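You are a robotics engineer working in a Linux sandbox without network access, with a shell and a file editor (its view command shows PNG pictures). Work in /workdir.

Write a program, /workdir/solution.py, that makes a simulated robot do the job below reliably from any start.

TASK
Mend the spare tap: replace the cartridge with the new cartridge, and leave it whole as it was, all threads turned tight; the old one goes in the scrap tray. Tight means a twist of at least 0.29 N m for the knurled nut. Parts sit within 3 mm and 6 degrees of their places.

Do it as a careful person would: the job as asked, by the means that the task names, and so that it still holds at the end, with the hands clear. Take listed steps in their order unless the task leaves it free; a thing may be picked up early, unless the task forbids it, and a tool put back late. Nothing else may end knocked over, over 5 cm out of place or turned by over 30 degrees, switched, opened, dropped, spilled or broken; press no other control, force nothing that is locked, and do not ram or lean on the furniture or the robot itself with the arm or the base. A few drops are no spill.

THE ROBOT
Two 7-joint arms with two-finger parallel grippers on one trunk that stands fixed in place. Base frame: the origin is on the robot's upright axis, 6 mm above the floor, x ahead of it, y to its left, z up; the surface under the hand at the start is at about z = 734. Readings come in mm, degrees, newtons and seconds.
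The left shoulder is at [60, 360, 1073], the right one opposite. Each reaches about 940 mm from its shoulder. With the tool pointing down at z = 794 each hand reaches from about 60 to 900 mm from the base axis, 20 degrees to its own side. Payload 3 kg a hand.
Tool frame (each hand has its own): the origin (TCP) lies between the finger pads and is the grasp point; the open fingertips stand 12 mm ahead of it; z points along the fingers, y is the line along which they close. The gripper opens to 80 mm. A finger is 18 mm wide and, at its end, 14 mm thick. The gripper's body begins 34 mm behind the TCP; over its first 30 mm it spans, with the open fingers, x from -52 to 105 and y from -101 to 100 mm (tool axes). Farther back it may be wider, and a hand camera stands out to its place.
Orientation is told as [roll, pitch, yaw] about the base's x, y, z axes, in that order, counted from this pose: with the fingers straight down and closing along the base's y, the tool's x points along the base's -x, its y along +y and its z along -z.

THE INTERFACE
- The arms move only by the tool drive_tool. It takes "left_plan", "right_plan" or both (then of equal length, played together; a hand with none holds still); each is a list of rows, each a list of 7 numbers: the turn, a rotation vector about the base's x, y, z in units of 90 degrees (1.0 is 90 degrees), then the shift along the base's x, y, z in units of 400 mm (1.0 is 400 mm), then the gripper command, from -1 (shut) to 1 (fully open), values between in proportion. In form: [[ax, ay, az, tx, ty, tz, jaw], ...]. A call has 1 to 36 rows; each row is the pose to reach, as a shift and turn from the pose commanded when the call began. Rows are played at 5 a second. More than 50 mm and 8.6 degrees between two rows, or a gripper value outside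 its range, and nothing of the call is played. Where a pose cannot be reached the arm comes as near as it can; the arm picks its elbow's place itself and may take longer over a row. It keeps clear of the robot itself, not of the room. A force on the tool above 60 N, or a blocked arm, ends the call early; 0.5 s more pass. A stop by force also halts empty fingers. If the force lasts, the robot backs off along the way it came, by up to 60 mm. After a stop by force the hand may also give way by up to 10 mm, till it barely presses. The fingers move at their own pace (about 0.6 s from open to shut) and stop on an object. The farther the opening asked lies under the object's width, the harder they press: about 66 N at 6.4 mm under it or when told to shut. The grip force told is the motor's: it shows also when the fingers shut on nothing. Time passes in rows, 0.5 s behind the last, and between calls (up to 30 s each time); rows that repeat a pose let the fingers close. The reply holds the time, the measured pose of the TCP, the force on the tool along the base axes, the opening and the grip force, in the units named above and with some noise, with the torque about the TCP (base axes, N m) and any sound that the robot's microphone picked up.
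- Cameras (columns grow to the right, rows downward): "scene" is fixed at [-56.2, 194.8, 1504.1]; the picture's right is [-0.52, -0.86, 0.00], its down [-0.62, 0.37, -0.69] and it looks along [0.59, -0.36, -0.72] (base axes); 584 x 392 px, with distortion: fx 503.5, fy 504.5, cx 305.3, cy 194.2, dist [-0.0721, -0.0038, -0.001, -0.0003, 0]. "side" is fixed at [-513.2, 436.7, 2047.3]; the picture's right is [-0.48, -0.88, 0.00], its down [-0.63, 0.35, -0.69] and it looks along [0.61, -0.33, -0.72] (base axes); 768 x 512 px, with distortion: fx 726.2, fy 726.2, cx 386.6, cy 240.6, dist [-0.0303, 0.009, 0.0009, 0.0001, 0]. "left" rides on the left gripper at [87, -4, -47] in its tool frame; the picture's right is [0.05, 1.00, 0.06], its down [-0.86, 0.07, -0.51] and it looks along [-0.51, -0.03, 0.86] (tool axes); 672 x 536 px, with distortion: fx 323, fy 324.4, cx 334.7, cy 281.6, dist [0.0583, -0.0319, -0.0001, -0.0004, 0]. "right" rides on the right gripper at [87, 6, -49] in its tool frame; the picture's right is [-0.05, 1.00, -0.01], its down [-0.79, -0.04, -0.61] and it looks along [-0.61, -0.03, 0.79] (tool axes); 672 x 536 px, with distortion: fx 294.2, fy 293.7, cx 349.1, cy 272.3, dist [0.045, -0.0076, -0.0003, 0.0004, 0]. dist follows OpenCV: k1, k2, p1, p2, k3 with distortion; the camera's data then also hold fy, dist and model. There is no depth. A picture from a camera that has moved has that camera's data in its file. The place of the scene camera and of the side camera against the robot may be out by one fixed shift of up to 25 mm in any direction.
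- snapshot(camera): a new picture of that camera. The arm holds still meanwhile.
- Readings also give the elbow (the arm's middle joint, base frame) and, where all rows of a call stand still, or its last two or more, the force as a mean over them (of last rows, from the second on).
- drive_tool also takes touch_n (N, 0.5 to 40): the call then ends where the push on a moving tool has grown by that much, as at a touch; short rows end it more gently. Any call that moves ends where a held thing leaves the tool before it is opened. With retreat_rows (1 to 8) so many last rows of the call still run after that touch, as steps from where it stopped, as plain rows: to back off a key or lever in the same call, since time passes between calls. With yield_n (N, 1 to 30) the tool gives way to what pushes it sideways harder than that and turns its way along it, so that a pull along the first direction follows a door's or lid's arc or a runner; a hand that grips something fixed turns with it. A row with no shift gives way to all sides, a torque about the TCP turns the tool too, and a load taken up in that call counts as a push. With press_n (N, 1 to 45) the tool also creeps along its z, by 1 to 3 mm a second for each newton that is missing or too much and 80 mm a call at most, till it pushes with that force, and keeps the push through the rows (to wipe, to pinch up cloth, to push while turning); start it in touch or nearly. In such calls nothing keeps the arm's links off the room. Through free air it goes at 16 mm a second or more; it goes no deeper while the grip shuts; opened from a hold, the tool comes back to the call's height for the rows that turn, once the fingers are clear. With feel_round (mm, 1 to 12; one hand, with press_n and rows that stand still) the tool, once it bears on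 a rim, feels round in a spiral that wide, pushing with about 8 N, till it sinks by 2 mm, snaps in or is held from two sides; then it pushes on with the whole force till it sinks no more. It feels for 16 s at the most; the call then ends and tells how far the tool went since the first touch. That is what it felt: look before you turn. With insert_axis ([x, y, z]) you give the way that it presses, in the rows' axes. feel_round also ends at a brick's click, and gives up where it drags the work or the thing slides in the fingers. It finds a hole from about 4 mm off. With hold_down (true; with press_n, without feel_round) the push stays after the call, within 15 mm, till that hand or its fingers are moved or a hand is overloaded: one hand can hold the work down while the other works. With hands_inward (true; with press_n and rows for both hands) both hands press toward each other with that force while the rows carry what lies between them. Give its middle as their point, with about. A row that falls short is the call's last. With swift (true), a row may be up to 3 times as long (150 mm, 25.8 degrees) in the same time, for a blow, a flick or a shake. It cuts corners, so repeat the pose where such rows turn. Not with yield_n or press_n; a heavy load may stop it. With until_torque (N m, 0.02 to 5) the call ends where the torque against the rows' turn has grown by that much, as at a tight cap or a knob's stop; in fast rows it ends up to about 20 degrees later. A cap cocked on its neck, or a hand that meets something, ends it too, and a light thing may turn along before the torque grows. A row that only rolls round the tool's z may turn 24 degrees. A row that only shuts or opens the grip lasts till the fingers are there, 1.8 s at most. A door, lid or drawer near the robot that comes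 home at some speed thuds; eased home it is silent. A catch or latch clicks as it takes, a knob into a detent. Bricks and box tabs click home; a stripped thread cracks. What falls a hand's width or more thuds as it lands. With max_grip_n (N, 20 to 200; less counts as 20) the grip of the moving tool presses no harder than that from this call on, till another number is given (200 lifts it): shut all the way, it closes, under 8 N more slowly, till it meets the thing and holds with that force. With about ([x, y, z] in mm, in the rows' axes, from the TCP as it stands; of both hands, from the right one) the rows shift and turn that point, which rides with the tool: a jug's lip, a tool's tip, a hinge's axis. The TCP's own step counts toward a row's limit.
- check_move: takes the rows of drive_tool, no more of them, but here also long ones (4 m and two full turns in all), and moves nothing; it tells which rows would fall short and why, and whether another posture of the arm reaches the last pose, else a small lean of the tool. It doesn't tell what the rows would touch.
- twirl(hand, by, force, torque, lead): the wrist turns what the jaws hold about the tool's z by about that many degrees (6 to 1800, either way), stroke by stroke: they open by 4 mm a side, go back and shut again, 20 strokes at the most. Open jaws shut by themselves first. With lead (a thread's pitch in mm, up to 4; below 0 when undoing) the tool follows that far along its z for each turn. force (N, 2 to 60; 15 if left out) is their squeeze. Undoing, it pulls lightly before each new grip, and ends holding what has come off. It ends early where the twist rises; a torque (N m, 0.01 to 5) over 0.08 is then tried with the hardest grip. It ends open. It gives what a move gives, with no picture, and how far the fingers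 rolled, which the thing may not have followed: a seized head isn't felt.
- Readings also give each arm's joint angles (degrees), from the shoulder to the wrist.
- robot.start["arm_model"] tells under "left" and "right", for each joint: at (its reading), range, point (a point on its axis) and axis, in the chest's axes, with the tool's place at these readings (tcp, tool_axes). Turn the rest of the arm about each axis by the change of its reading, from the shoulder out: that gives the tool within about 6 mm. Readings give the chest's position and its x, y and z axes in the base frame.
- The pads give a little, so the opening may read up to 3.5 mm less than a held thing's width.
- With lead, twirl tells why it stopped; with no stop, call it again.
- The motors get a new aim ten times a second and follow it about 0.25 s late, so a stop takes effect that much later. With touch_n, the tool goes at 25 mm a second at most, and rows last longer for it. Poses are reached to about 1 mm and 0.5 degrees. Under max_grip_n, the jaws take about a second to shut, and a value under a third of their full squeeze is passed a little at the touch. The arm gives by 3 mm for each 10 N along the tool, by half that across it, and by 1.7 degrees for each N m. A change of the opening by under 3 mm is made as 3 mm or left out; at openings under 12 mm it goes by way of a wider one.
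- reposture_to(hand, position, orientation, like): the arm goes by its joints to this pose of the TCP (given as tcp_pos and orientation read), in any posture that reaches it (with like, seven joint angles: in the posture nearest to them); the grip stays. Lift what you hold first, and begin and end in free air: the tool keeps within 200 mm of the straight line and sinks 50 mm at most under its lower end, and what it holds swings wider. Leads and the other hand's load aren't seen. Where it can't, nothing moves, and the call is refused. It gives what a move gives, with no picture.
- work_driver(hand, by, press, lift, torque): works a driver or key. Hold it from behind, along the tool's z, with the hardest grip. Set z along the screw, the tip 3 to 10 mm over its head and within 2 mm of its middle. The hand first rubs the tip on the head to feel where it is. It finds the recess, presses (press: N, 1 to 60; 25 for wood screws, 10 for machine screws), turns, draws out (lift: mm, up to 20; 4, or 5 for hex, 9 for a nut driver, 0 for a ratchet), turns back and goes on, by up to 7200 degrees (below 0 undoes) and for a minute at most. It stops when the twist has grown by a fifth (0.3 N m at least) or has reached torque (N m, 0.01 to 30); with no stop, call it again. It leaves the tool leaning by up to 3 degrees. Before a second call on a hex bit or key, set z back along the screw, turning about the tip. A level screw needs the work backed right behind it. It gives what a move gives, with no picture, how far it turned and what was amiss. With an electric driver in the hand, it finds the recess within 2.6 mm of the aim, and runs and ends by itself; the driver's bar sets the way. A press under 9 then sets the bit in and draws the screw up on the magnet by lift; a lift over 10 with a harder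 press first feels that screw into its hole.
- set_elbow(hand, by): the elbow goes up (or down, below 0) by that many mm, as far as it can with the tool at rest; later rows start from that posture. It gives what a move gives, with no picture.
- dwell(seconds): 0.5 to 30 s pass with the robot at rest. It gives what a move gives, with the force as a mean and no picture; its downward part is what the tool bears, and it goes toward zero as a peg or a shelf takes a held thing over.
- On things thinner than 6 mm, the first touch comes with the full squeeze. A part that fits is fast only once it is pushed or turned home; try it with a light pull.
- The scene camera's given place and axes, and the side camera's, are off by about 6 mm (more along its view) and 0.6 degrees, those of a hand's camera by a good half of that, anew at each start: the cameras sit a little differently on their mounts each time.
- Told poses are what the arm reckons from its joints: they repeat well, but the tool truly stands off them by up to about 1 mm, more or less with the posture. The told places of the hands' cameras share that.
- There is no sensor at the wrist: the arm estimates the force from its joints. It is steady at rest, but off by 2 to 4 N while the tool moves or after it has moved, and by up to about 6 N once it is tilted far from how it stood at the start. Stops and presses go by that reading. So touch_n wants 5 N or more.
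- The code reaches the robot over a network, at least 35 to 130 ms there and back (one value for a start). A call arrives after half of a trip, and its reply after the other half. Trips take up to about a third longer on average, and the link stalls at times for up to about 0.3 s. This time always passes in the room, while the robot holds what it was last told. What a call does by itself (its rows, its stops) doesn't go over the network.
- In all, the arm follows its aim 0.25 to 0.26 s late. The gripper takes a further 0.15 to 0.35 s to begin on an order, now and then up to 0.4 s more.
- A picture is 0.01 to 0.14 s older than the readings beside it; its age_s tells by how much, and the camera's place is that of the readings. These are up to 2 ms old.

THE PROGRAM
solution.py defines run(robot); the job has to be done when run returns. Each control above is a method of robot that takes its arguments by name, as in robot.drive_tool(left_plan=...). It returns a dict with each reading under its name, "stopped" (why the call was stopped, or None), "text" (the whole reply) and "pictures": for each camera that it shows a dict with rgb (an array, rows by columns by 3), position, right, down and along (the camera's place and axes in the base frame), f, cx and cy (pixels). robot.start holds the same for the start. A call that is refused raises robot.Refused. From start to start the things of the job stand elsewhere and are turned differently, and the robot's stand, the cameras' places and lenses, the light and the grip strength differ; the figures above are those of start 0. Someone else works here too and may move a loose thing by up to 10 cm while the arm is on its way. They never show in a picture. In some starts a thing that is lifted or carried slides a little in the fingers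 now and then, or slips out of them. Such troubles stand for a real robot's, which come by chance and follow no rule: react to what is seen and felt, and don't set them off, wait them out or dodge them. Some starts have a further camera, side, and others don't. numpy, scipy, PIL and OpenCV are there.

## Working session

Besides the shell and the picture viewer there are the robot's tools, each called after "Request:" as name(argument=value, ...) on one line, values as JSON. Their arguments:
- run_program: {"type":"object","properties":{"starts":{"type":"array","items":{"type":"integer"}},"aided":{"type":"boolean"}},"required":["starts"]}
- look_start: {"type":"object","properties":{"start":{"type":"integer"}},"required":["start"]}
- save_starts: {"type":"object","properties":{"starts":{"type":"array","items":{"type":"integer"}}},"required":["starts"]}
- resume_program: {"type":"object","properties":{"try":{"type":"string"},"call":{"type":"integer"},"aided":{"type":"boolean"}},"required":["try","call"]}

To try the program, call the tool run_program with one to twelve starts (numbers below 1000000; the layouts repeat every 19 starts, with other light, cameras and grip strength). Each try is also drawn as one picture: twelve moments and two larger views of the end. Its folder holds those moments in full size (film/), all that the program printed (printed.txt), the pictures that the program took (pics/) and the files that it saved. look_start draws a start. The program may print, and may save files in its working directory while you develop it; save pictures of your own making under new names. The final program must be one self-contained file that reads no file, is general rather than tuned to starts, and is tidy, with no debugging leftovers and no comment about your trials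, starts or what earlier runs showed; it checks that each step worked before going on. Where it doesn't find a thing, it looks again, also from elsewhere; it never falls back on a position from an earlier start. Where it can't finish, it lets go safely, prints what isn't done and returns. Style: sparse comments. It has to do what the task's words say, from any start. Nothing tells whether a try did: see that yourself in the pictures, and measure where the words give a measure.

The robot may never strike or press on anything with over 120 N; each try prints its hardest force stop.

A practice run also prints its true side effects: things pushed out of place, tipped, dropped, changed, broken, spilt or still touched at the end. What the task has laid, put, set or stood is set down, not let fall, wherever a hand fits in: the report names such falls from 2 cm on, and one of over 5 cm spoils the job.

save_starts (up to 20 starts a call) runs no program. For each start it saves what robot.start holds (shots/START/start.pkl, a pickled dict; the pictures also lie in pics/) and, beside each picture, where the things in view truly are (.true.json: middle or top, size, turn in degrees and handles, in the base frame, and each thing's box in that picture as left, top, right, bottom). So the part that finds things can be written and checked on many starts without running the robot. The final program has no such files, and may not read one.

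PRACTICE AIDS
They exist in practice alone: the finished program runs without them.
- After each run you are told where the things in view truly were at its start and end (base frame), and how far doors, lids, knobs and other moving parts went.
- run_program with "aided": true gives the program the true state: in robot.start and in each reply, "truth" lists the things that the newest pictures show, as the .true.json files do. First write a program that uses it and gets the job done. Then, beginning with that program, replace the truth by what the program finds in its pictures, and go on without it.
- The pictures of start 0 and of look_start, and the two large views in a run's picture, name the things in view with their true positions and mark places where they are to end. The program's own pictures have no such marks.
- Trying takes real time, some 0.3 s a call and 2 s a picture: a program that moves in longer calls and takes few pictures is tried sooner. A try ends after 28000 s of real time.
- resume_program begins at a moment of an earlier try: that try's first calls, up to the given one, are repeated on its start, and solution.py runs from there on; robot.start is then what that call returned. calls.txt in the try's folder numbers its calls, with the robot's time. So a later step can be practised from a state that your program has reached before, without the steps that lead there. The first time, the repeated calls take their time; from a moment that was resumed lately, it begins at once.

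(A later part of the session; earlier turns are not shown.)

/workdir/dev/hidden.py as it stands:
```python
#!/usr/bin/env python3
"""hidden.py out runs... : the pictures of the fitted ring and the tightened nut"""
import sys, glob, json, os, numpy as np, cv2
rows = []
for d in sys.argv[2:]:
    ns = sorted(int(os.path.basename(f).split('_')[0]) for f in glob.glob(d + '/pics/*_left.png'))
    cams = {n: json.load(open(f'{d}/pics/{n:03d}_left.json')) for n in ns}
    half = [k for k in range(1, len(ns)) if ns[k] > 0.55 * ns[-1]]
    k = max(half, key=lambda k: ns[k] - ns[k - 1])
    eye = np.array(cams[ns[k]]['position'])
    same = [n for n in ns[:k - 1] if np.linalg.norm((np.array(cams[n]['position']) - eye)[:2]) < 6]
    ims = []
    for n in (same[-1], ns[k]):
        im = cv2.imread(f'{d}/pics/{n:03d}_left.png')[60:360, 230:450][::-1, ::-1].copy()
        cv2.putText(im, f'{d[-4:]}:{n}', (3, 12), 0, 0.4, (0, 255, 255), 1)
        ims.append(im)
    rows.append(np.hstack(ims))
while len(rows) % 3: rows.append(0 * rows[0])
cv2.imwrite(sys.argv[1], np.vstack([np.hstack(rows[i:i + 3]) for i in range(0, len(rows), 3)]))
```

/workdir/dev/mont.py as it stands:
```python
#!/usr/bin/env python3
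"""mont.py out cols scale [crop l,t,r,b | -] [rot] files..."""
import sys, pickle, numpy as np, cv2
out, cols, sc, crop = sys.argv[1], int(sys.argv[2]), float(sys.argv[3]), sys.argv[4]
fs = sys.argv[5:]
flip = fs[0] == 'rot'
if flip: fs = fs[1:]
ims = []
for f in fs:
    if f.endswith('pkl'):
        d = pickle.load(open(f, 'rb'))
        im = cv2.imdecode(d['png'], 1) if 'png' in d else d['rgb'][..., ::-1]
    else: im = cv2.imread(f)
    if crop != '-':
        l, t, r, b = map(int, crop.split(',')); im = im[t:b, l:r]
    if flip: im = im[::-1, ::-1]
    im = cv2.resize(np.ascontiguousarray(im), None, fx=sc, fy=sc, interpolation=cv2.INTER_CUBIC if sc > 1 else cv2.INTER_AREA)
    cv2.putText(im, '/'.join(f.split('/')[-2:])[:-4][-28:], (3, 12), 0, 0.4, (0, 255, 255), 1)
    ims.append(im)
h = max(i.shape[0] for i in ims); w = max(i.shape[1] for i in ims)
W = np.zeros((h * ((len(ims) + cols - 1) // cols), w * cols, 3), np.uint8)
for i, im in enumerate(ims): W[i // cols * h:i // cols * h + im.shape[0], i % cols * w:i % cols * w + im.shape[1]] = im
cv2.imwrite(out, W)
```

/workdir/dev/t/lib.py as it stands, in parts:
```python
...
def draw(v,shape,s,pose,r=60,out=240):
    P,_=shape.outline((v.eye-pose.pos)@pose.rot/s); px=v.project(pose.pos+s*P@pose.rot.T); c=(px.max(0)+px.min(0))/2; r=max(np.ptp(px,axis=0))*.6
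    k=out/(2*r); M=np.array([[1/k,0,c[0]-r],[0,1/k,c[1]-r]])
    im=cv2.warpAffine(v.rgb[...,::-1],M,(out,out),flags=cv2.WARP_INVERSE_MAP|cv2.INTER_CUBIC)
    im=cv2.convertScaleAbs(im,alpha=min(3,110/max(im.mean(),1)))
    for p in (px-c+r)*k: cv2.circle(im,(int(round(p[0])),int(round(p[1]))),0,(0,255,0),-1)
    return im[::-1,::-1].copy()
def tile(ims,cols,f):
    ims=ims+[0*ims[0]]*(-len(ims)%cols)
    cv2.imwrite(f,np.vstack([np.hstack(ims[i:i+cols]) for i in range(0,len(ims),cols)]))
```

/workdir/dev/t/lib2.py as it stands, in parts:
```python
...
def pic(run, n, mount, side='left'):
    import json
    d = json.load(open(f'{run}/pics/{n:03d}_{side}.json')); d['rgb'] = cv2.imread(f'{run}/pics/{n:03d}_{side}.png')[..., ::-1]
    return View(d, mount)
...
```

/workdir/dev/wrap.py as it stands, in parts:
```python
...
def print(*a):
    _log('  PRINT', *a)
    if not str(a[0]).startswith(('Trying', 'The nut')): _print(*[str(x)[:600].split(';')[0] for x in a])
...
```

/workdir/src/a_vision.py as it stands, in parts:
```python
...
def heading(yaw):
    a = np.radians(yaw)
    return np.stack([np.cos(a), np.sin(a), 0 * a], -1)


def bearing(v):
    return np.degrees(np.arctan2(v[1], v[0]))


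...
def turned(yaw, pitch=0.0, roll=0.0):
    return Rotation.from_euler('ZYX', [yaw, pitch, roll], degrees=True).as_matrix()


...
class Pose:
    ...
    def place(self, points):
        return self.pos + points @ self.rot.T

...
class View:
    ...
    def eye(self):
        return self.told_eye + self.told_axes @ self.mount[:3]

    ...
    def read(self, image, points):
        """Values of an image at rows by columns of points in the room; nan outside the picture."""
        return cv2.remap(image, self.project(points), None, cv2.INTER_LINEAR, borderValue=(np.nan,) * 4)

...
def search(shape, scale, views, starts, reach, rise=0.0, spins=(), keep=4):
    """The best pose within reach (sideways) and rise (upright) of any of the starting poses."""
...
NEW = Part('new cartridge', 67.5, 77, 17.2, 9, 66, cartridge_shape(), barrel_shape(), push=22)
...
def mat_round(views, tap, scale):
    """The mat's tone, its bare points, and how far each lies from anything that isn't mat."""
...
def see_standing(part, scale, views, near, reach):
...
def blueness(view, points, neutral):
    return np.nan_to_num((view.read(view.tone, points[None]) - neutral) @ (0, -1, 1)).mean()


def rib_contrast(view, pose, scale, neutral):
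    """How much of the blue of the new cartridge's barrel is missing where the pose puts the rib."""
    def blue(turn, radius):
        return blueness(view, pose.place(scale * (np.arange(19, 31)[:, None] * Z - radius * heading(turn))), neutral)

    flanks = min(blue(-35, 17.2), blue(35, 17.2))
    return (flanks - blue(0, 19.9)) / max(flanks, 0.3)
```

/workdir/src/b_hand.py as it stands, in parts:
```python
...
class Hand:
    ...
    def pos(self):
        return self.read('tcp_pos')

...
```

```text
truly, at the start (base frame, mm): new cartridge middle [724.0, 85.0, 770.0], turned -28.0 degrees; cover dome middle [601.0, 1.0, 835.0], turned -91.0 degrees; mixer handle middle [568.0, 1.0, 876.0], turned -91.0 degrees; scrap top [630.0, -127.0, 735.0], turned -79.0 degrees; cream gift box right inner wall middle [611.0, 312.0, 733.0], turned to 0.0 degrees (shut 90.0, open 0.0); cream gift box right wall top middle [601.0, 342.0, 733.0], turned to 0.0 degrees (shut 90.0, open 0.0); cream gift box right front ear middle [508.0, 353.0, 733.0], turned to -0.0 degrees (shut 90.0, open 0.0); cream gift box right outer wall middle [590.0, 372.0, 733.0], turned to -0.0 degrees (shut 90.0, open 0.0); pink soap bottle middle [691.0, -336.0, 781.0], turned -65.0 degrees; palm brush middle [580.0, -333.0, 767.0], turned -131.0 degrees; scrap tray middle [630.0, -127.0, 743.0], turned -79.0 degrees; cream gift box right back ear middle [668.0, 406.0, 733.0], turned to 0.0 degrees (shut 90.0, open 0.0); cream gift box front wall middle [471.0, 462.0, 733.0], turned to 0.0 degrees (shut 90.0, open 0.0); cream gift box middle [552.0, 489.0, 733.0], turned -72.0 degrees; green soap bottle middle [760.0, -404.0, 781.0], turned -109.0 degrees; cream gift box right lid wing middle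 [746.0, 445.0, 733.0], turned to 0.0 degrees (shut 90.0, open 0.0)
truly, at the end (base frame, mm): new cartridge middle [599.0, 1.0, 837.0], turned -92.0 degrees; cover dome middle [601.0, 1.0, 835.0], turned -91.0 degrees; mixer handle middle [568.0, 2.0, 876.0], turned -91.0 degrees; cartridge middle [627.0, -125.0, 774.0], turned -112.0 degrees; scrap top [630.0, -127.0, 735.0], turned -79.0 degrees; cream gift box left front ear middle [435.0, 571.0, 733.0], turned to -0.0 degrees (shut 90.0, open 0.0); cream gift box front wall middle [471.0, 462.0, 733.0], turned to 0.0 degrees (shut 90.0, open 0.0)
truly, parts that move: cream gift box right inner wall turns from 90 (shut) to 0 (open) degrees: 0 at the start, 0 to 0 on the way, 0 at the end; cream gift box right wall top turns from 90 (shut) to 0 (open) degrees: 0 at the start, 0 to 0 on the way, 0 at the end; cream gift box right front ear turns from 90 (shut) to 0 (open) degrees: -0 at the start, -0 to -0 on the way, -0 at the end; cream gift box right outer wall turns from 90 (shut) to 0 (open) degrees: -0 at the start, -0 to -0 on the way, -0 at the end; cream gift box right back ear turns from 90 (shut) to 0 (open) degrees: 0 at the start, 0 to 0 on the way, 0 at the end; cream gift box front wall turns from 90 (shut) to 0 (open) degrees: 0 at the start, 0 to 0 on the way, 0 at the end; cream gift box right lid wing turns from 90 (shut) to 0 (open) degrees: 0 at the start, 0 to 0 on the way, 0 at the end; cream gift box back wall turns from 90 (shut) to 0 (open) degrees: -0 at the start, -0 to -0 on the way, -0 at the end
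The nut is tightened with 0.83 N m.
The tap is mended.

start 2016: the program ran to its end; ended at 712 s after 373 calls; force stops 1, the hardest at 60 N; side effects: none; picture: runs/036_start2016/film.png
truly, at the start (base frame, mm): new cartridge middle [627.0, 93.0, 771.0], turned 101.0 degrees; cover dome middle [506.0, 62.0, 839.0], turned -94.0 degrees; mixer handle middle [472.0, 65.0, 881.0], turned -94.0 degrees; scrap top [536.0, -85.0, 736.0], turned -84.0 degrees; pink soap bottle middle [605.0, -248.0, 781.0], turned -110.0 degrees; green soap bottle middle [664.0, -347.0, 781.0], turned -119.0 degrees; pink pump head middle [505.0, -387.0, 743.0], turned -66.0 degrees; palm brush middle [396.0, -270.0, 767.0], turned -101.0 degrees; scrap tray middle [536.0, -85.0, 744.0], turned -84.0 degrees; cream gift box right inner wall middle [560.0, 339.0, 733.0], turned to 0.0 degrees (shut 90.0, open 0.0); cream gift box right wall top middle [552.0, 370.0, 733.0], turned to 0.0 degrees (shut 90.0, open 0.0); cream gift box right front ear middle [460.0, 387.0, 733.0], turned to -0.0 degrees (shut 90.0, open 0.0); cream gift box right outer wall middle [543.0, 401.0, 733.0], turned to -0.0 degrees (shut 90.0, open 0.0); cream gift box right back ear middle [622.0, 431.0, 733.0], turned to 0.0 degrees (shut 90.0, open 0.0); soap holder middle [619.0, -549.0, 746.0], turned -103.0 degrees
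truly, at the end (base frame, mm): new cartridge middle [505.0, 62.0, 841.0], turned -95.0 degrees; cover dome middle [506.0, 62.0, 839.0], turned -95.0 degrees; mixer handle middle [472.0, 65.0, 881.0], turned -94.0 degrees; cartridge middle [534.0, -85.0, 775.0], turned -98.0 degrees; scrap top [537.0, -86.0, 736.0], turned -84.0 degrees; drip grid middle [417.0, -556.0, 744.0], turned -120.0 degrees; cream gift box left front ear middle [400.0, 609.0, 733.0], turned to -0.0 degrees (shut 90.0, open 0.0); cream gift box front wall middle [429.0, 497.0, 733.0], turned to 0.0 degrees (shut 90.0, open 0.0)
truly, parts that move: cream gift box right inner wall turns from 90 (shut) to 0 (open) degrees: 0 at the start, 0 to 0 on the way, 0 at the end; cream gift box right wall top turns from 90 (shut) to 0 (open) degrees: 0 at the start, 0 to 0 on the way, 0 at the end; cream gift box right front ear turns from 90 (shut) to 0 (open) degrees: -0 at the start, -0 to -0 on the way, -0 at the end; cream gift box right outer wall turns from 90 (shut) to 0 (open) degrees: -0 at the start, -0 to -0 on the way, -0 at the end; cream gift box right back ear turns from 90 (shut) to 0 (open) degrees: 0 at the start, 0 to 0 on the way, 0 at the end; cream gift box front wall turns from 90 (shut) to 0 (open) degrees: 0 at the start, 0 to 0 on the way, 0 at the end; cream gift box right lid wing turns from 90 (shut) to 0 (open) degrees: 0 at the start, 0 to 0 on the way, 0 at the end; cream gift box back wall turns from 90 (shut) to 0 (open) degrees: -0 at the start, -0 to -0 on the way, -0 at the end
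Trying to fit the nut: the fingers met something.
The nut is tightened with 0.94 N m.
The tap is mended.

start 2017: the program ran to its end; ended at 1238 s after 521 calls; force stops 0; side effects: none; picture: runs/036_start2017/film.png
truly, at the start (base frame, mm): new cartridge middle [363.0, -65.0, 768.0], turned 7.0 degrees; cover dome middle [516.0, -79.0, 833.0], turned -93.0 degrees; mixer handle middle [483.0, -78.0, 874.0], turned -93.0 degrees; scrap top [543.0, -220.0, 734.0], turned -90.0 degrees; palm brush middle [514.0, -384.0, 765.0], turned -106.0 degrees; scrap tray middle [543.0, -220.0, 742.0], turned -90.0 degrees; pink soap bottle middle [587.0, -437.0, 779.0], turned -49.0 degrees; spare tap leaflet middle [746.0, -67.0, 863.0], turned -95.0 degrees; cream gift box right inner wall middle [466.0, 213.0, 731.0], turned to 0.0 degrees (shut 90.0, open 0.0); green soap bottle middle [686.0, -497.0, 779.0], turned -136.0 degrees; cream gift box right wall top middle [472.0, 245.0, 731.0], turned to 0.0 degrees (shut 90.0, open 0.0); pink pump head middle [479.0, -524.0, 741.0], turned -90.0 degrees; cream gift box right outer wall middle [478.0, 276.0, 731.0], turned to -0.0 degrees (shut 90.0, open 0.0); cream gift box right front ear middle [397.0, 300.0, 731.0], turned to -0.0 degrees (shut 90.0, open 0.0)
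truly, at the end (base frame, mm): new cartridge middle [515.0, -79.0, 835.0], turned -92.0 degrees; cover dome middle [516.0, -79.0, 833.0], turned -93.0 degrees; mixer handle middle [483.0, -78.0, 874.0], turned -92.0 degrees; cartridge middle [539.0, -218.0, 772.0], turned -94.0 degrees; scrap top [543.0, -220.0, 734.0], turned -90.0 degrees; cream gift box left front ear middle [442.0, 526.0, 731.0], turned to -0.0 degrees (shut 90.0, open 0.0); pink pump head middle [479.0, -524.0, 741.0], turned -90.0 degrees; cream gift box front wall middle [419.0, 413.0, 731.0], turned to 0.0 degrees (shut 90.0, open 0.0)
truly, parts that move: cream gift box right inner wall turns from 90 (shut) to 0 (open) degrees: 0 at the start, 0 to 0 on the way, 0 at the end; cream gift box right wall top turns from 90 (shut) to 0 (open) degrees: 0 at the start, 0 to 0 on the way, 0 at the end; cream gift box right outer wall turns from 90 (shut) to 0 (open) degrees: -0 at the start, -0 to -0 on the way, -0 at the end; cream gift box right front ear turns from 90 (shut) to 0 (open) degrees: -0 at the start, -0 to -0 on the way, -0 at the end; cream gift box right back ear turns from 90 (shut) to 0 (open) degrees: 0 at the start, 0 to 0 on the way, 0 at the end; cream gift box front wall turns from 90 (shut) to 0 (open) degrees: 0 at the start, 0 to 0 on the way, 0 at the end; cream gift box back wall turns from 90 (shut) to 0 (open) degrees: -0 at the start, -0 to -0 on the way, -0 at the end; cream gift box right lid wing turns from 90 (shut) to 0 (open) degrees: 0 at the start, 0 to 0 on the way, 0 at the end
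The nut is tightened with 1.09 N m.
Trying to fit the handle: it slipped out of the fingers.
Trying to fit the handle: it slipped out of the fingers.
Trying to fit the handle: it was no longer there.
The tap is mended.

start 2018: the program ran to its end; ended at 734 s after 389 calls; force stops 0; side effects: none; picture: runs/036_start2018/film.png
truly, at the start (base frame, mm): new cartridge middle [545.0, 134.0, 776.0], turned 140.0 degrees; cover dome middle [484.0, 20.0, 839.0], turned -93.0 degrees; mixer handle middle [452.0, 22.0, 879.0], turned -93.0 degrees; scrap top [501.0, -143.0, 743.0], turned -86.0 degrees; pink soap bottle middle [624.0, -304.0, 788.0], turned -88.0 degrees; green soap bottle middle [651.0, -405.0, 788.0], turned -88.0 degrees; palm brush middle [475.0, -293.0, 776.0], turned -131.0 degrees; pink pump head middle [496.0, -410.0, 749.0], turned -101.0 degrees; scrap tray middle [501.0, -143.0, 751.0], turned -86.0 degrees; cream gift box right inner wall middle [415.0, 421.0, 740.0], turned to 0.0 degrees (shut 90.0, open 0.0); cream gift box right back ear middle [523.0, 448.0, 740.0], turned to 0.0 degrees (shut 90.0, open 0.0); cream gift box right lid wing middle [605.0, 420.0, 740.0], turned to 0.0 degrees (shut 90.0, open 0.0); cream gift box right wall top middle [429.0, 450.0, 740.0], turned to 0.0 degrees (shut 90.0, open 0.0); cream gift box right outer wall middle [444.0, 479.0, 740.0], turned to -0.0 degrees (shut 90.0, open 0.0); soap set leaflet middle [816.0, -559.0, 871.0], turned -96.0 degrees
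truly, at the end (base frame, mm): new cartridge middle [482.0, 20.0, 842.0], turned -93.0 degrees; cover dome middle [484.0, 20.0, 839.0], turned -93.0 degrees; mixer handle middle [452.0, 22.0, 879.0], turned -93.0 degrees; cartridge middle [497.0, -143.0, 780.0], turned -89.0 degrees; scrap top [501.0, -143.0, 743.0], turned -86.0 degrees; drip grid middle [417.0, -519.0, 749.0], turned -88.0 degrees; cream gift box right inner wall middle [415.0, 421.0, 740.0], turned to 0.0 degrees (shut 90.0, open 0.0)
truly, parts that move: cream gift box right inner wall turns from 90 (shut) to 0 (open) degrees: 0 at the start, 0 to 0 on the way, 0 at the end; cream gift box right back ear turns from 90 (shut) to 0 (open) degrees: 0 at the start, 0 to 0 on the way, 0 at the end; cream gift box right lid wing turns from 90 (shut) to 0 (open) degrees: 0 at the start, 0 to 0 on the way, 0 at the end; cream gift box right wall top turns from 90 (shut) to 0 (open) degrees: 0 at the start, 0 to 0 on the way, 0 at the end; cream gift box right outer wall turns from 90 (shut) to 0 (open) degrees: -0 at the start, -0 to -0 on the way, -0 at the end; cream gift box right front ear turns from 90 (shut) to 0 (open) degrees: -0 at the start, -0 to -0 on the way, -0 at the end; cream gift box lid turns from 90 (shut) to 0 (open) degrees: -0 at the start, -0 to -0 on the way, -0 at the end; cream gift box tuck flap turns from 90 (shut) to 0 (open) degrees: -0 at the start, -0 to -0 on the way, -0 at the end
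The nut is tightened with 0.86 N m.
The tap is mended.

start 2019: the program ran to its end; ended at 678 s after 372 calls; force stops 0; side effects: none; picture: runs/036_start2019/film.png
truly, at the start (base frame, mm): new cartridge middle [503.0, 185.0, 772.0], turned -9.0 degrees; cover dome middle [419.0, 48.0, 836.0], turned -85.0 degrees; mixer handle middle [387.0, 45.0, 877.0], turned -85.0 degrees; scrap top [475.0, -96.0, 738.0], turned -99.0 degrees; spare tap leaflet middle [679.0, 128.0, 866.0], turned -82.0 degrees; pink soap bottle middle [580.0, -252.0, 783.0], turned -90.0 degrees; green soap bottle middle [635.0, -364.0, 783.0], turned -92.0 degrees; scrap tray middle [475.0, -96.0, 746.0], turned -99.0 degrees; pink pump head middle [481.0, -321.0, 744.0], turned -57.0 degrees; cream gift box right lid wing middle [474.0, 480.0, 735.0], turned to 0.0 degrees (shut 90.0, open 0.0); palm brush middle [409.0, -285.0, 766.0], turned -68.0 degrees; gift box leaflet middle [769.0, 620.0, 866.0], turned -85.0 degrees; soap set leaflet middle [828.0, -445.0, 866.0], turned -80.0 degrees; cream gift box right back ear middle [389.0, 462.0, 735.0], turned to 0.0 degrees (shut 90.0, open 0.0); cream gift box tuck flap middle [546.0, 588.0, 735.0], turned to -0.0 degrees (shut 90.0, open 0.0); cream gift box lid middle [466.0, 583.0, 735.0], turned to -0.0 degrees (shut 90.0, open 0.0)
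truly, at the end (base frame, mm): new cartridge middle [418.0, 48.0, 838.0], turned -86.0 degrees; cover dome middle [419.0, 48.0, 836.0], turned -85.0 degrees; mixer handle middle [387.0, 45.0, 877.0], turned -85.0 degrees; cartridge middle [473.0, -95.0, 776.0], turned -91.0 degrees; scrap top [475.0, -96.0, 738.0], turned -99.0 degrees; cream gift box middle [297.0, 571.0, 735.0], turned -86.0 degrees; cream gift box back wall middle [383.0, 577.0, 735.0], turned to -0.0 degrees (shut 90.0, open 0.0); drip grid middle [421.0, -478.0, 745.0], turned -87.0 degrees; cream gift box right outer wall middle [305.0, 449.0, 735.0], turned to -0.0 degrees (shut 90.0, open 0.0); cream gift box right back ear middle [389.0, 462.0, 735.0], turned to 0.0 degrees (shut 90.0, open 0.0); cream gift box front wall middle [212.0, 565.0, 735.0], turned to 0.0 degrees (shut 90.0, open 0.0); cream gift box right wall top middle [308.0, 417.0, 735.0], turned to 0.0 degrees (shut 90.0, open 0.0); cream gift box right front ear middle [221.0, 451.0, 735.0], turned to -0.0 degrees (shut 90.0, open 0.0); cream gift box lid middle [466.0, 583.0, 735.0], turned to -0.0 degrees (shut 90.0, open 0.0); cream gift box right lid wing middle [474.0, 480.0, 735.0], turned to 0.0 degrees (shut 90.0, open 0.0); cream gift box right inner wall middle [310.0, 385.0, 735.0], turned to 0.0 degrees (shut 90.0, open 0.0)
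truly, parts that move: cream gift box right lid wing turns from 90 (shut) to 0 (open) degrees: 0 at the start, 0 to 0 on the way, 0 at the end; cream gift box right back ear turns from 90 (shut) to 0 (open) degrees: 0 at the start, 0 to 0 on the way, 0 at the end; cream gift box tuck flap turns from 90 (shut) to 0 (open) degrees: -0 at the start, -0 to -0 on the way, -0 at the end; cream gift box lid turns from 90 (shut) to 0 (open) degrees: -0 at the start, -0 to -0 on the way, -0 at the end; cream gift box right inner wall turns from 90 (shut) to 0 (open) degrees: 0 at the start, 0 to 0 on the way, 0 at the end; cream gift box right wall top turns from 90 (shut) to 0 (open) degrees: 0 at the start, 0 to 0 on the way, 0 at the end; cream gift box right outer wall turns from 90 (shut) to 0 (open) degrees: -0 at the start, -0 to -0 on the way, -0 at the end; cream gift box right front ear turns from 90 (shut) to 0 (open) degrees: -0 at the start, -0 to -0 on the way, -0 at the end
The nut is tightened with 0.79 N m.
The tap is mended.

start 2020: the program ran to its end; ended at 657 s after 340 calls; force stops 0; side effects: none; picture: runs/036_start2020/film.png
truly, at the start (base frame, mm): new cartridge middle [348.0, 27.0, 783.0], turned -114.0 degrees; cover dome middle [457.0, -40.0, 852.0], turned -86.0 degrees; mixer handle middle [422.0, -43.0, 896.0], turned -86.0 degrees; scrap top [492.0, -177.0, 746.0], turned -82.0 degrees; pink soap bottle middle [645.0, -335.0, 791.0], turned -94.0 degrees; palm brush middle [485.0, -363.0, 779.0], turned -44.0 degrees; green soap bottle middle [657.0, -441.0, 791.0], turned -82.0 degrees; pink pump head middle [494.0, -463.0, 753.0], turned -136.0 degrees; scrap tray middle [492.0, -177.0, 755.0], turned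 -82.0 degrees; spare tap leaflet middle [658.0, 15.0, 875.0], turned -82.0 degrees; soap holder middle [601.0, -630.0, 758.0], turned -75.0 degrees; soap set leaflet middle [841.0, -579.0, 875.0], turned -82.0 degrees; cream gift box right inner wall middle [416.0, 287.0, 744.0], turned to 0.0 degrees (shut 90.0, open 0.0); cream gift box right wall top middle [405.0, 317.0, 744.0], turned to 0.0 degrees (shut 90.0, open 0.0); cream gift box right outer wall middle [393.0, 347.0, 744.0], turned to -0.0 degrees (shut 90.0, open 0.0)
truly, at the end (base frame, mm): new cartridge middle [455.0, -41.0, 854.0], turned -86.0 degrees; cover dome middle [457.0, -40.0, 852.0], turned -86.0 degrees; mixer handle middle [422.0, -43.0, 896.0], turned -86.0 degrees; cartridge middle [491.0, -178.0, 787.0], turned -81.0 degrees; scrap top [492.0, -177.0, 746.0], turned -82.0 degrees; cream gift box left outer wall middle [308.0, 577.0, 744.0], turned to -0.0 degrees (shut 90.0, open 0.0); cream gift box left wall top middle [297.0, 607.0, 744.0], turned to 0.0 degrees (shut 90.0, open 0.0); cream gift box middle [351.0, 462.0, 744.0], turned -70.0 degrees; cream gift box left back ear middle [390.0, 599.0, 744.0], turned to 0.0 degrees (shut 90.0, open 0.0); cream gift box left front ear middle [232.0, 540.0, 744.0], turned to -0.0 degrees (shut 90.0, open 0.0); cream gift box left inner wall middle [286.0, 637.0, 744.0], turned to 0.0 degrees (shut 90.0, open 0.0); cream gift box back wall middle [431.0, 492.0, 744.0], turned to -0.0 degrees (shut 90.0, open 0.0); cream gift box front wall middle [271.0, 432.0, 744.0], turned to 0.0 degrees (shut 90.0, open 0.0); drip grid middle [439.0, -657.0, 753.0], turned -61.0 degrees; pink pump head middle [494.0, -463.0, 753.0], turned -136.0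 degrees; cream gift box left lid wing middle [475.0, 618.0, 744.0], turned to 0.0 degrees (shut 90.0, open 0.0)
truly, parts that move: cream gift box right inner wall turns from 90 (shut) to 0 (open) degrees: 0 at the start, 0 to 0 on the way, 0 at the end; cream gift box right wall top turns from 90 (shut) to 0 (open) degrees: 0 at the start, 0 to 0 on the way, 0 at the end; cream gift box right outer wall turns from 90 (shut) to 0 (open) degrees: -0 at the start, -0 to -0 on the way, -0 at the end; cream gift box right back ear turns from 90 (shut) to 0 (open) degrees: 0 at the start, 0 to 0 on the way, 0 at the end; cream gift box right front ear turns from 90 (shut) to 0 (open) degrees: -0 at the start, -0 to -0 on the way, -0 at the end; cream gift box right lid wing turns from 90 (shut) to 0 (open) degrees: 0 at the start, 0 to 0 on the way, 0 at the end; cream gift box back wall turns from 90 (shut) to 0 (open) degrees: -0 at the start, -0 to -0 on the way, -0 at the end; cream gift box front wall turns from 90 (shut) to 0 (open) degrees: 0 at the start, 0 to 0 on the way, 0 at the end
The nut is tightened with 0.82 N m.
The tap is mended.

start 2021: the program ran to its end; ended at 912 s after 451 calls; force stops 0; side effects: none; picture: runs/036_start2021/film.png
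truly, at the start (base frame, mm): new cartridge middle [577.0, 125.0, 782.0], turned -85.0 degrees; cover dome middle [443.0, 110.0, 847.0], turned -85.0 degrees; mixer handle middle [410.0, 107.0, 889.0], turned -85.0 degrees; scrap top [471.0, -24.0, 748.0], turned -92.0 degrees; pink soap bottle middle [630.0, -187.0, 793.0], turned -107.0 degrees; green soap bottle middle [587.0, -291.0, 793.0], turned -85.0 degrees; pink pump head middle [517.0, -243.0, 754.0], turned -69.0 degrees; spare tap leaflet middle [718.0, 229.0, 876.0], turned -80.0 degrees; scrap tray middle [471.0, -24.0, 756.0], turned -92.0 degrees; cream gift box right inner wall middle [442.0, 407.0, 745.0], turned to 0.0 degrees (shut 90.0, open 0.0); cream gift box right back ear middle [512.0, 492.0, 745.0], turned to 0.0 degrees (shut 90.0, open 0.0); cream gift box right wall top middle [436.0, 438.0, 745.0], turned to 0.0 degrees (shut 90.0, open 0.0); cream gift box right lid wing middle [595.0, 518.0, 745.0], turned to 0.0 degrees (shut 90.0, open 0.0); cream gift box right outer wall middle [431.0, 470.0, 745.0], turned to -0.0 degrees (shut 90.0, open 0.0); soap set leaflet middle [861.0, -429.0, 876.0], turned -85.0 degrees; soap holder middle [636.0, -476.0, 758.0], turned -74.0 degrees
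truly, at the end (base frame, mm): new cartridge middle [441.0, 110.0, 850.0], turned -85.0 degrees; cover dome middle [443.0, 110.0, 847.0], turned 25.0 degrees; mixer handle middle [410.0, 107.0, 889.0], turned -85.0 degrees; cartridge middle [471.0, -24.0, 786.0], turned -83.0 degrees; scrap top [471.0, -24.0, 748.0], turned -92.0 degrees; cream gift box front wall middle [326.0, 576.0, 745.0], turned to 0.0 degrees (shut 90.0, open 0.0); cream gift box right front ear middle [346.0, 463.0, 745.0], turned to -0.0 degrees (shut 90.0, open 0.0); cream gift box middle [410.0, 590.0, 745.0], turned -80.0 degrees; cream gift box right outer wall middle [431.0, 470.0, 745.0], turned to -0.0 degrees (shut 90.0, open 0.0); drip grid middle [464.0, -526.0, 754.0], turned -97.0 degrees; cream gift box right wall top middle [436.0, 438.0, 745.0], turned to 0.0 degrees (shut 90.0, open 0.0); cream gift box left front ear middle [307.0, 689.0, 745.0], turned to -0.0 degrees (shut 90.0, open 0.0); cream gift box right inner wall middle [442.0, 407.0, 745.0], turned to 0.0 degrees (shut 90.0, open 0.0); cream gift box back wall middle [494.0, 605.0, 745.0], turned to -0.0 degrees (shut 90.0, open 0.0); cream gift box left outer wall middle [389.0, 711.0, 745.0], turned to -0.0 degrees (shut 90.0, open 0.0); cream gift box right back ear middle [512.0, 492.0, 745.0], turned to 0.0 degrees (shut 90.0, open 0.0)
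truly, parts that move: cream gift box right inner wall turns from 90 (shut) to 0 (open) degrees: 0 at the start, 0 to 0 on the way, 0 at the end; cream gift box right back ear turns from 90 (shut) to 0 (open) degrees: 0 at the start, 0 to 0 on the way, 0 at the end; cream gift box right wall top turns from 90 (shut) to 0 (open) degrees: 0 at the start, 0 to 0 on the way, 0 at the end; cream gift box right lid wing turns from 90 (shut) to 0 (open) degrees: 0 at the start, 0 to 0 on the way, 0 at the end; cream gift box right outer wall turns from 90 (shut) to 0 (open) degrees: -0 at the start, -0 to -0 on the way, -0 at the end; cream gift box right front ear turns from 90 (shut) to 0 (open) degrees: -0 at the start, -0 to -0 on the way, -0 at the end; cream gift box front wall turns from 90 (shut) to 0 (open) degrees: 0 at the start, 0 to 0 on the way, 0 at the end; cream gift box back wall turns from 90 (shut) to 0 (open) degrees: -0 at the start, -0 to -0 on the way, -0 at the end
Trying to take off the dome: it slipped out of the fingers.
The nut is tightened with 1.14 N m.
Trying to fit the dome: the left arm was stopped on its way.
The tap is mended.

start 2022: the program ran to its end; ended at 681 s after 366 calls; force stops 0; side effects: none; picture: runs/036_start2022/film.png
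truly, at the start (base frame, mm): new cartridge middle [533.0, 194.0, 787.0], turned -62.0 degrees; cover dome middle [579.0, 63.0, 857.0], turned -93.0 degrees; mixer handle middle [543.0, 64.0, 901.0], turned -93.0 degrees; scrap top [600.0, -63.0, 750.0], turned -104.0 degrees; cream gift box right front ear middle [595.0, 372.0, 747.0], turned to -0.0 degrees (shut 90.0, open 0.0); cream gift box right wall top middle [681.0, 406.0, 747.0], turned to 0.0 degrees (shut 90.0, open 0.0); cream gift box right inner wall middle [705.0, 384.0, 747.0], turned to 0.0 degrees (shut 90.0, open 0.0); cream gift box right outer wall middle [658.0, 428.0, 747.0], turned to -0.0 degrees (shut 90.0, open 0.0); cream gift box front wall middle [510.0, 450.0, 747.0], turned to 0.0 degrees (shut 90.0, open 0.0); green soap bottle middle [664.0, -343.0, 795.0], turned -112.0 degrees; pink soap bottle middle [733.0, -253.0, 795.0], turned -136.0 degrees; pink pump head middle [604.0, -296.0, 757.0], turned -53.0 degrees; palm brush middle [490.0, -293.0, 782.0], turned -87.0 degrees; cream gift box middle [568.0, 512.0, 747.0], turned -43.0 degrees; cream gift box right back ear middle [710.0, 495.0, 747.0], turned to 0.0 degrees (shut 90.0, open 0.0); spare tap leaflet middle [806.0, 47.0, 879.0], turned -88.0 degrees
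truly, at the end (base frame, mm): new cartridge middle [577.0, 63.0, 859.0], turned -93.0 degrees; cover dome middle [579.0, 63.0, 857.0], turned -93.0 degrees; mixer handle middle [543.0, 64.0, 901.0], turned -93.0 degrees; cartridge middle [596.0, -60.0, 791.0], turned -109.0 degrees; scrap top [600.0, -63.0, 750.0], turned -104.0 degrees; drip grid middle [514.0, -480.0, 758.0], turned -89.0 degrees
truly, parts that move: cream gift box right front ear turns from 90 (shut) to 0 (open) degrees: -0 at the start, -0 to -0 on the way, -0 at the end; cream gift box right wall top turns from 90 (shut) to 0 (open) degrees: 0 at the start, 0 to 0 on the way, 0 at the end; cream gift box right inner wall turns from 90 (shut) to 0 (open) degrees: 0 at the start, 0 to 0 on the way, 0 at the end; cream gift box right outer wall turns from 90 (shut) to 0 (open) degrees: -0 at the start, -0 to -0 on the way, -0 at the end; cream gift box front wall turns from 90 (shut) to 0 (open) degrees: 0 at the start, 0 to 0 on the way, 0 at the end; cream gift box right back ear turns from 90 (shut) to 0 (open) degrees: 0 at the start, 0 to 0 on the way, 0 at the end; cream gift box left front ear turns from 90 (shut) to 0 (open) degrees: -0 at the start, -0 to -0 on the way, -0 at the end; cream gift box back wall turns from 90 (shut) to 0 (open) degrees: -0 at the start, -0 to -0 on the way, -0 at the end
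The nut is tightened with 0.84 N m.
The tap is mended.

start 2023: the program ran to its end; ended at 1071 s after 662 calls; force stops 0; side effects: none; picture: runs/036_start2023/film.png
truly, at the start (base frame, mm): new cartridge middle [617.0, 56.0, 778.0], turned -154.0 degrees; cover dome middle [551.0, 84.0, 847.0], turned -89.0 degrees; mixer handle middle [516.0, 83.0, 891.0], turned -89.0 degrees; scrap top [564.0, -76.0, 741.0], turned -86.0 degrees; pink soap bottle middle [748.0, -229.0, 786.0], turned -111.0 degrees; palm brush middle [488.0, -234.0, 770.0], turned -68.0 degrees; green soap bottle middle [673.0, -324.0, 786.0], turned -97.0 degrees; pink pump head middle [592.0, -268.0, 748.0], turned -98.0 degrees; scrap tray middle [564.0, -76.0, 749.0], turned -86.0 degrees; cream gift box right front ear middle [517.0, 412.0, 738.0], turned to -0.0 degrees (shut 90.0, open 0.0); cream gift box right inner wall middle [625.0, 435.0, 738.0], turned to 0.0 degrees (shut 90.0, open 0.0); cream gift box right wall top middle [600.0, 454.0, 738.0], turned to 0.0 degrees (shut 90.0, open 0.0); cream gift box right outer wall middle [574.0, 474.0, 738.0], turned to -0.0 degrees (shut 90.0, open 0.0); cream gift box front wall middle [425.0, 482.0, 738.0], turned to 0.0 degrees (shut 90.0, open 0.0)
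truly, at the end (base frame, mm): new cartridge middle [549.0, 84.0, 849.0], turned -89.0 degrees; cover dome middle [551.0, 84.0, 847.0], turned -88.0 degrees; mixer handle middle [516.0, 83.0, 891.0], turned -89.0 degrees; cartridge middle [562.0, -74.0, 781.0], turned -94.0 degrees; scrap top [565.0, -76.0, 741.0], turned -86.0 degrees; cream gift box left front ear middle [335.0, 553.0, 738.0], turned to -0.0 degrees (shut 90.0, open 0.0); cream gift box left outer wall middle [380.0, 624.0, 738.0], turned to -0.0 degrees (shut 90.0, open 0.0); cream gift box left wall top middle [355.0, 644.0, 738.0], turned to 0.0 degrees (shut 90.0, open 0.0); cream gift box front wall middle [425.0, 482.0, 738.0], turned to 0.0 degrees (shut 90.0, open 0.0); cream gift box left inner wall middle [330.0, 663.0, 738.0], turned to 0.0 degrees (shut 90.0, open 0.0); cream gift box middle [477.0, 549.0, 738.0], turned -38.0 degrees; drip grid middle [512.0, -521.0, 749.0], turned -71.0 degrees
truly, parts that move: cream gift box right front ear turns from 90 (shut) to 0 (open) degrees: -0 at the start, -0 to -0 on the way, -0 at the end; cream gift box right inner wall turns from 90 (shut) to 0 (open) degrees: 0 at the start, 0 to 0 on the way, 0 at the end; cream gift box right wall top turns from 90 (shut) to 0 (open) degrees: 0 at the start, 0 to 0 on the way, 0 at the end; cream gift box right outer wall turns from 90 (shut) to 0 (open) degrees: -0 at the start, -0 to -0 on the way, -0 at the end; cream gift box front wall turns from 90 (shut) to 0 (open) degrees: 0 at the start, 0 to 0 on the way, 0 at the end; cream gift box right back ear turns from 90 (shut) to 0 (open) degrees: 0 at the start, 0 to 0 on the way, 0 at the end; cream gift box left front ear turns from 90 (shut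) to 0 (open) degrees: -0 at the start, -0 to -0 on the way, -0 at the end; cream gift box back wall turns from 90 (shut) to 0 (open) degrees: -0 at the start, -0 to -0 on the way, -0 at the end
Trying to fit the new cartridge: it did not go on.
Trying to fit the nut: it was no longer there.
The nut is tightened with 1.07 N m.
The tap is mended.
```

```bash
cd /workdir; python3 dev/hidden.py my/hid036.png runs/036_start20*; ls runs/036_start2023/pics | grep png | sed 's/_left.png//' | tr '\n' ' '; echo; grep -v "drive_tool$\|snapshot$\|check_move$" runs/036_start2016/calls.txt | head; grep -v "drive_tool$\|snapshot$\|check_move$" runs/036_start2021/calls.txt | head; python3 - <<'E'
import cv2
im=cv2.imread('/workdir/my/hid036.png'); cv2.imwrite('/workdir/my/hid036s.png', cv2.resize(im,None,fx=0.75,fy=0.75,interpolation=cv2.INTER_AREA))
E
```

```text
000 000_right.png 000_scene.png 000_side.png 003 006 008 010 013 015 018 020 023 025 028 039 042 044 047 051 061 068 072 078 087 094 097 103 160 166 169 174 182 188 191 196 203 207 210 213 216 217 219 222 224 226 229 238 256 272 290 308 325 343 361 378 395 411 429 446 463 473 481 485 487 490 492 499 527 529 531 533 542 552 556 559 565 568 570 575 582 631 633 635 642 670 673 675 683 709 712 713 
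304 601.4 s reposture_to
356 728.6 s reposture_to
```

View /workdir/my/hid036s.png

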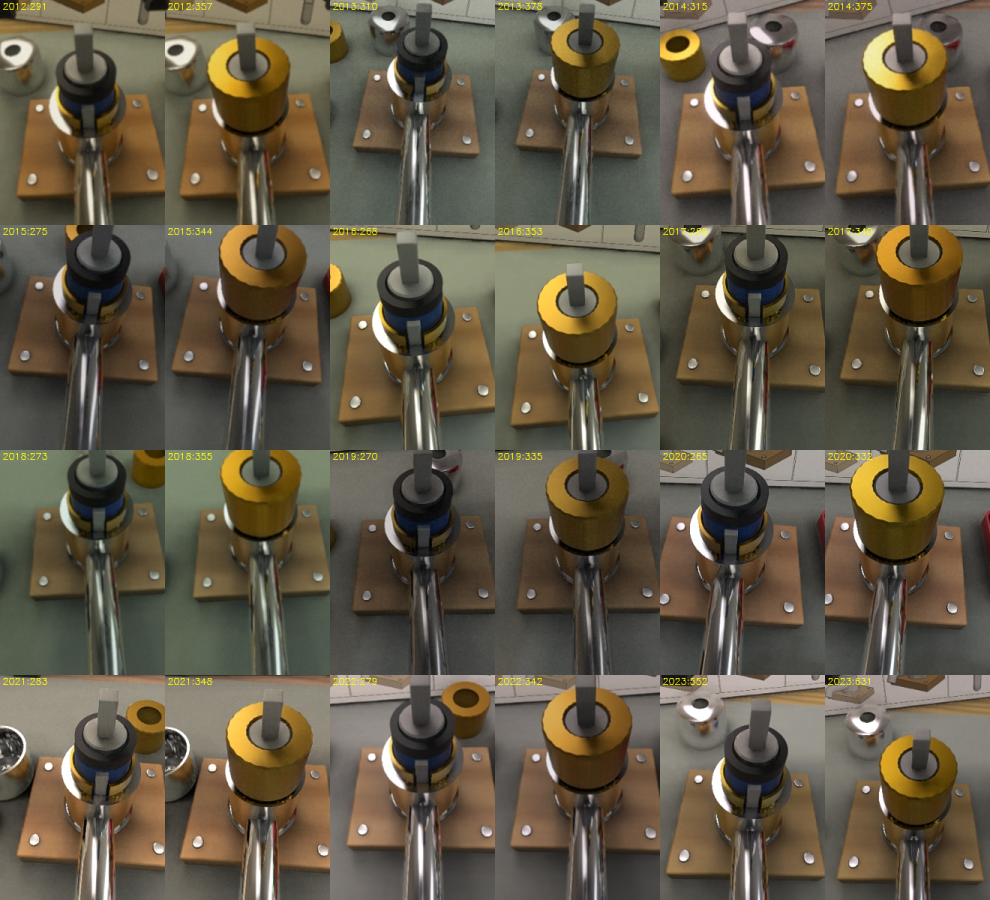

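```bash
cd /workdir && p=runs/036_start2023/pics; python3 dev/mont.py my/m.png 6 0.72 190,40,490,400 rot $(for n in 219 222 224 226 229 238 256 463 481 485 487 490 492 499 527 529 531 533; do echo $p/${n}_left.png; done)
```

```text
(no output)
```

View /workdir/my/m.png

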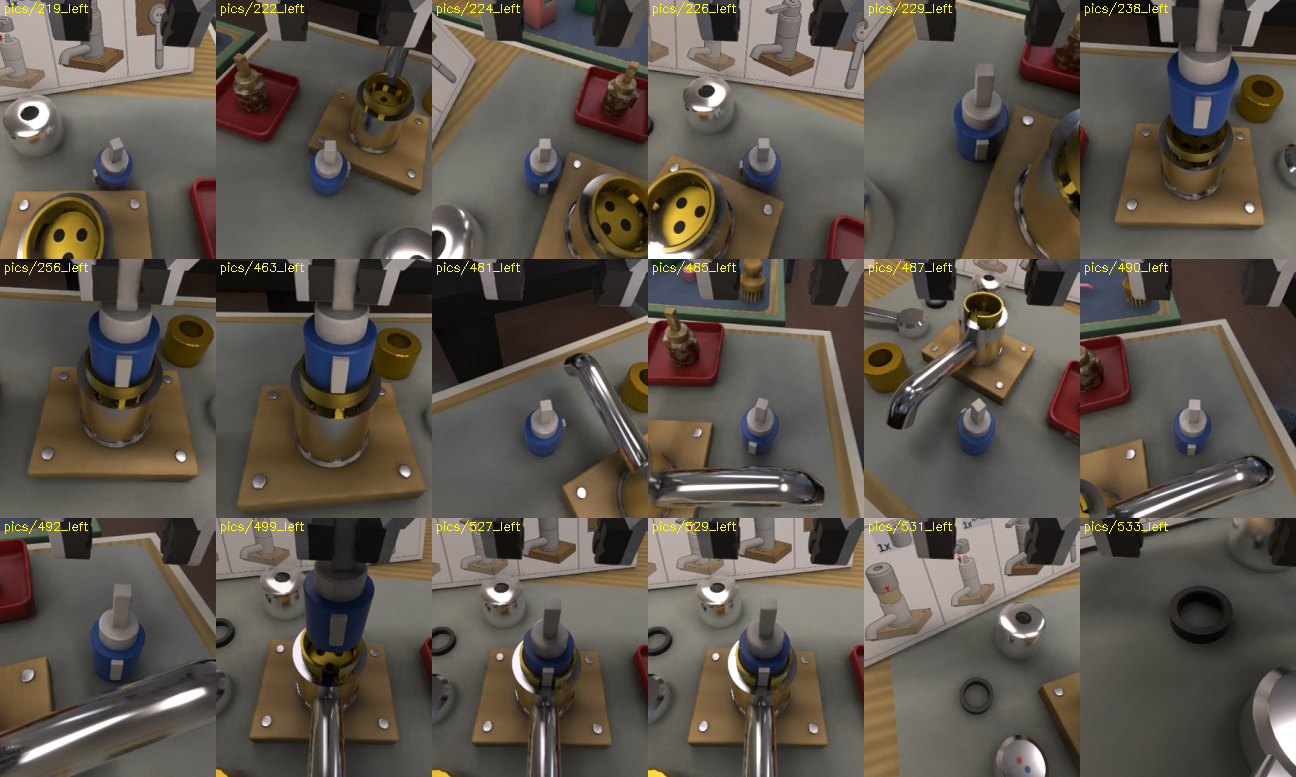

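```bash
cd /workdir && cat dev/t/lib2.py | head -60
```

```text
import sys, glob, pickle, re, time
exec(''.join(open(f).read() for f in sorted(glob.glob('/workdir/src/[a-z]_*.py'))))
_s = open('/workdir/dev/t/lib.py').read(); exec(_s[_s.index('def load'):])
def bench_of(run):
    d = pickle.load(open(run + '/state.pk', 'rb'))
    b = Bench(Pose(**d['tap']), d['scale']); b.tray = Pose(**d['tray']); b.places[NEW] = Pose(**d['new'])
    b.neutral, b.mat, b.room, b.cloud, b.mount = d['neutral'], d['mat'], d['room'], d['cloud'], d['mount']
    return b
class FakeRobot:
    start = {f'{s}_{k}': v for s in ('left', 'right') for k, v in dict(tcp_pos=[500, 0, 900], orientation=[0, 0, 0], opening=80).items()}
PARTS = dict(handle=HANDLE, dome=DOME, nut=NUT, ring=RING, old=OLD, new=NEW)
def pic(run, n, mount, side='left'):
    import json
    d = json.load(open(f'{run}/pics/{n:03d}_{side}.json')); d['rgb'] = cv2.imread(f'{run}/pics/{n:03d}_{side}.png')[..., ::-1]
    return View(d, mount)
def tcp_of(v):
    return v.told_eye
```

```bash
cd /workdir && cat > dev/t/rib1.py <<'E'
exec(open('/workdir/dev/t/lib2.py').read())
run='/workdir/runs/036_start2023'
table=737.5; scale=1.055
axis=np.array([617,56,table])+1.5*heading(-154+90)
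mount=np.zeros(6)
ov=[pic(run,n,mount) for n in (39,42,44,47)]
neutral,_,_=mat_round(ov,Pose(np.array([551,84,table]),turned(1)),scale)
print(neutral)
v=pic(run,219,mount)
p=see_standing(NEW,scale,[v],Pose(axis,np.eye(3)),18); print(p.pos,p.yaw,p.score)
ims=[]
for n in (222,224,226,229):
    v=pic(run,n,mount)
    yaw=bearing(v.told_axes[:,2])
    for dy in (0,):
        seen=search(NEW.core,scale,[v],[Pose(axis,turned(yaw))],10)
        prof=[blueness(v, seen.place(scale*(np.arange(19,31)[:,None]*Z-r*heading(t))),neutral) for t,r in ((-50,17.2),(-35,17.2),(-20,17.2),(-10,19.9),(-5,19.9),(0,19.9),(5,19.9),(10,19.9),(20,17.2),(35,17.2),(50,17.2))]
        print(n,round(yaw,1),seen.pos.round(1),round(seen.score,2),round(rib_contrast(v,seen,scale,neutral),2),np.round(prof,2))
E
python3 dev/t/rib1.py; grep -n "def draw" -A14 dev/t/lib.py; ls runs | grep -c .; ls runs/*/state.pk | wc -l
```

```text
[ 4.7432766   0.01993731 -0.06868201]
[614.29107116  53.79949758 737.5       ] -72.78964052727052 0.39083805680274963
222 -162.0 [621.1  58.3 737.5] 0.52 -0.04 [0.69 0.74 0.77 0.73 0.74 0.75 0.75 0.74 0.8  0.72 0.58]
224 -72.5 [615.6  58.5 737.5] 0.47 0.2 [ 0.56  0.64  0.67  0.58  0.42  0.02 -0.13 -0.14 -0.06  0.08 -0.11]
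226 17.8 [615.1  52.9 737.5] 0.41 -0.1 [ 0.01 -0.14 -0.08 -0.29 -0.22 -0.11  0.03  0.21  0.61  0.63  0.55]
229 -72.0 [615.7  57.4 737.5] 0.38 -0.25 [ 0.7   0.84  0.92  0.85  0.67 -0.01 -0.16 -0.17 -0.17 -0.08 -0.24]
11:def draw(v,shape,s,pose,r=60,out=240):
12-    P,_=shape.outline((v.eye-pose.pos)@pose.rot/s); px=v.project(pose.pos+s*P@pose.rot.T); c=(px.max(0)+px.min(0))/2; r=max(np.ptp(px,axis=0))*.6
13-    k=out/(2*r); M=np.array([[1/k,0,c[0]-r],[0,1/k,c[1]-r]])
14-    im=cv2.warpAffine(v.rgb[...,::-1],M,(out,out),flags=cv2.WARP_INVERSE_MAP|cv2.INTER_CUBIC)
15-    im=cv2.convertScaleAbs(im,alpha=min(3,110/max(im.mean(),1)))
16-    for p in (px-c+r)*k: cv2.circle(im,(int(round(p[0])),int(round(p[1]))),0,(0,255,0),-1)
17-    return im[::-1,::-1].copy()
18-def tile(ims,cols,f):
19-    ims=ims+[0*ims[0]]*(-len(ims)%cols)
20-    cv2.imwrite(f,np.vstack([np.hstack(ims[i:i+cols]) for i in range(0,len(ims),cols)]))
157
88
```

```bash
cd /workdir && cat >> dev/t/rib1.py <<'E'
    ims.append(draw(v,NEW.shape,scale,seen,out=300))
tile(ims,4,'/workdir/my/m.png')
E
python3 dev/t/rib1.py >/dev/null
```

```text
(no output)
```

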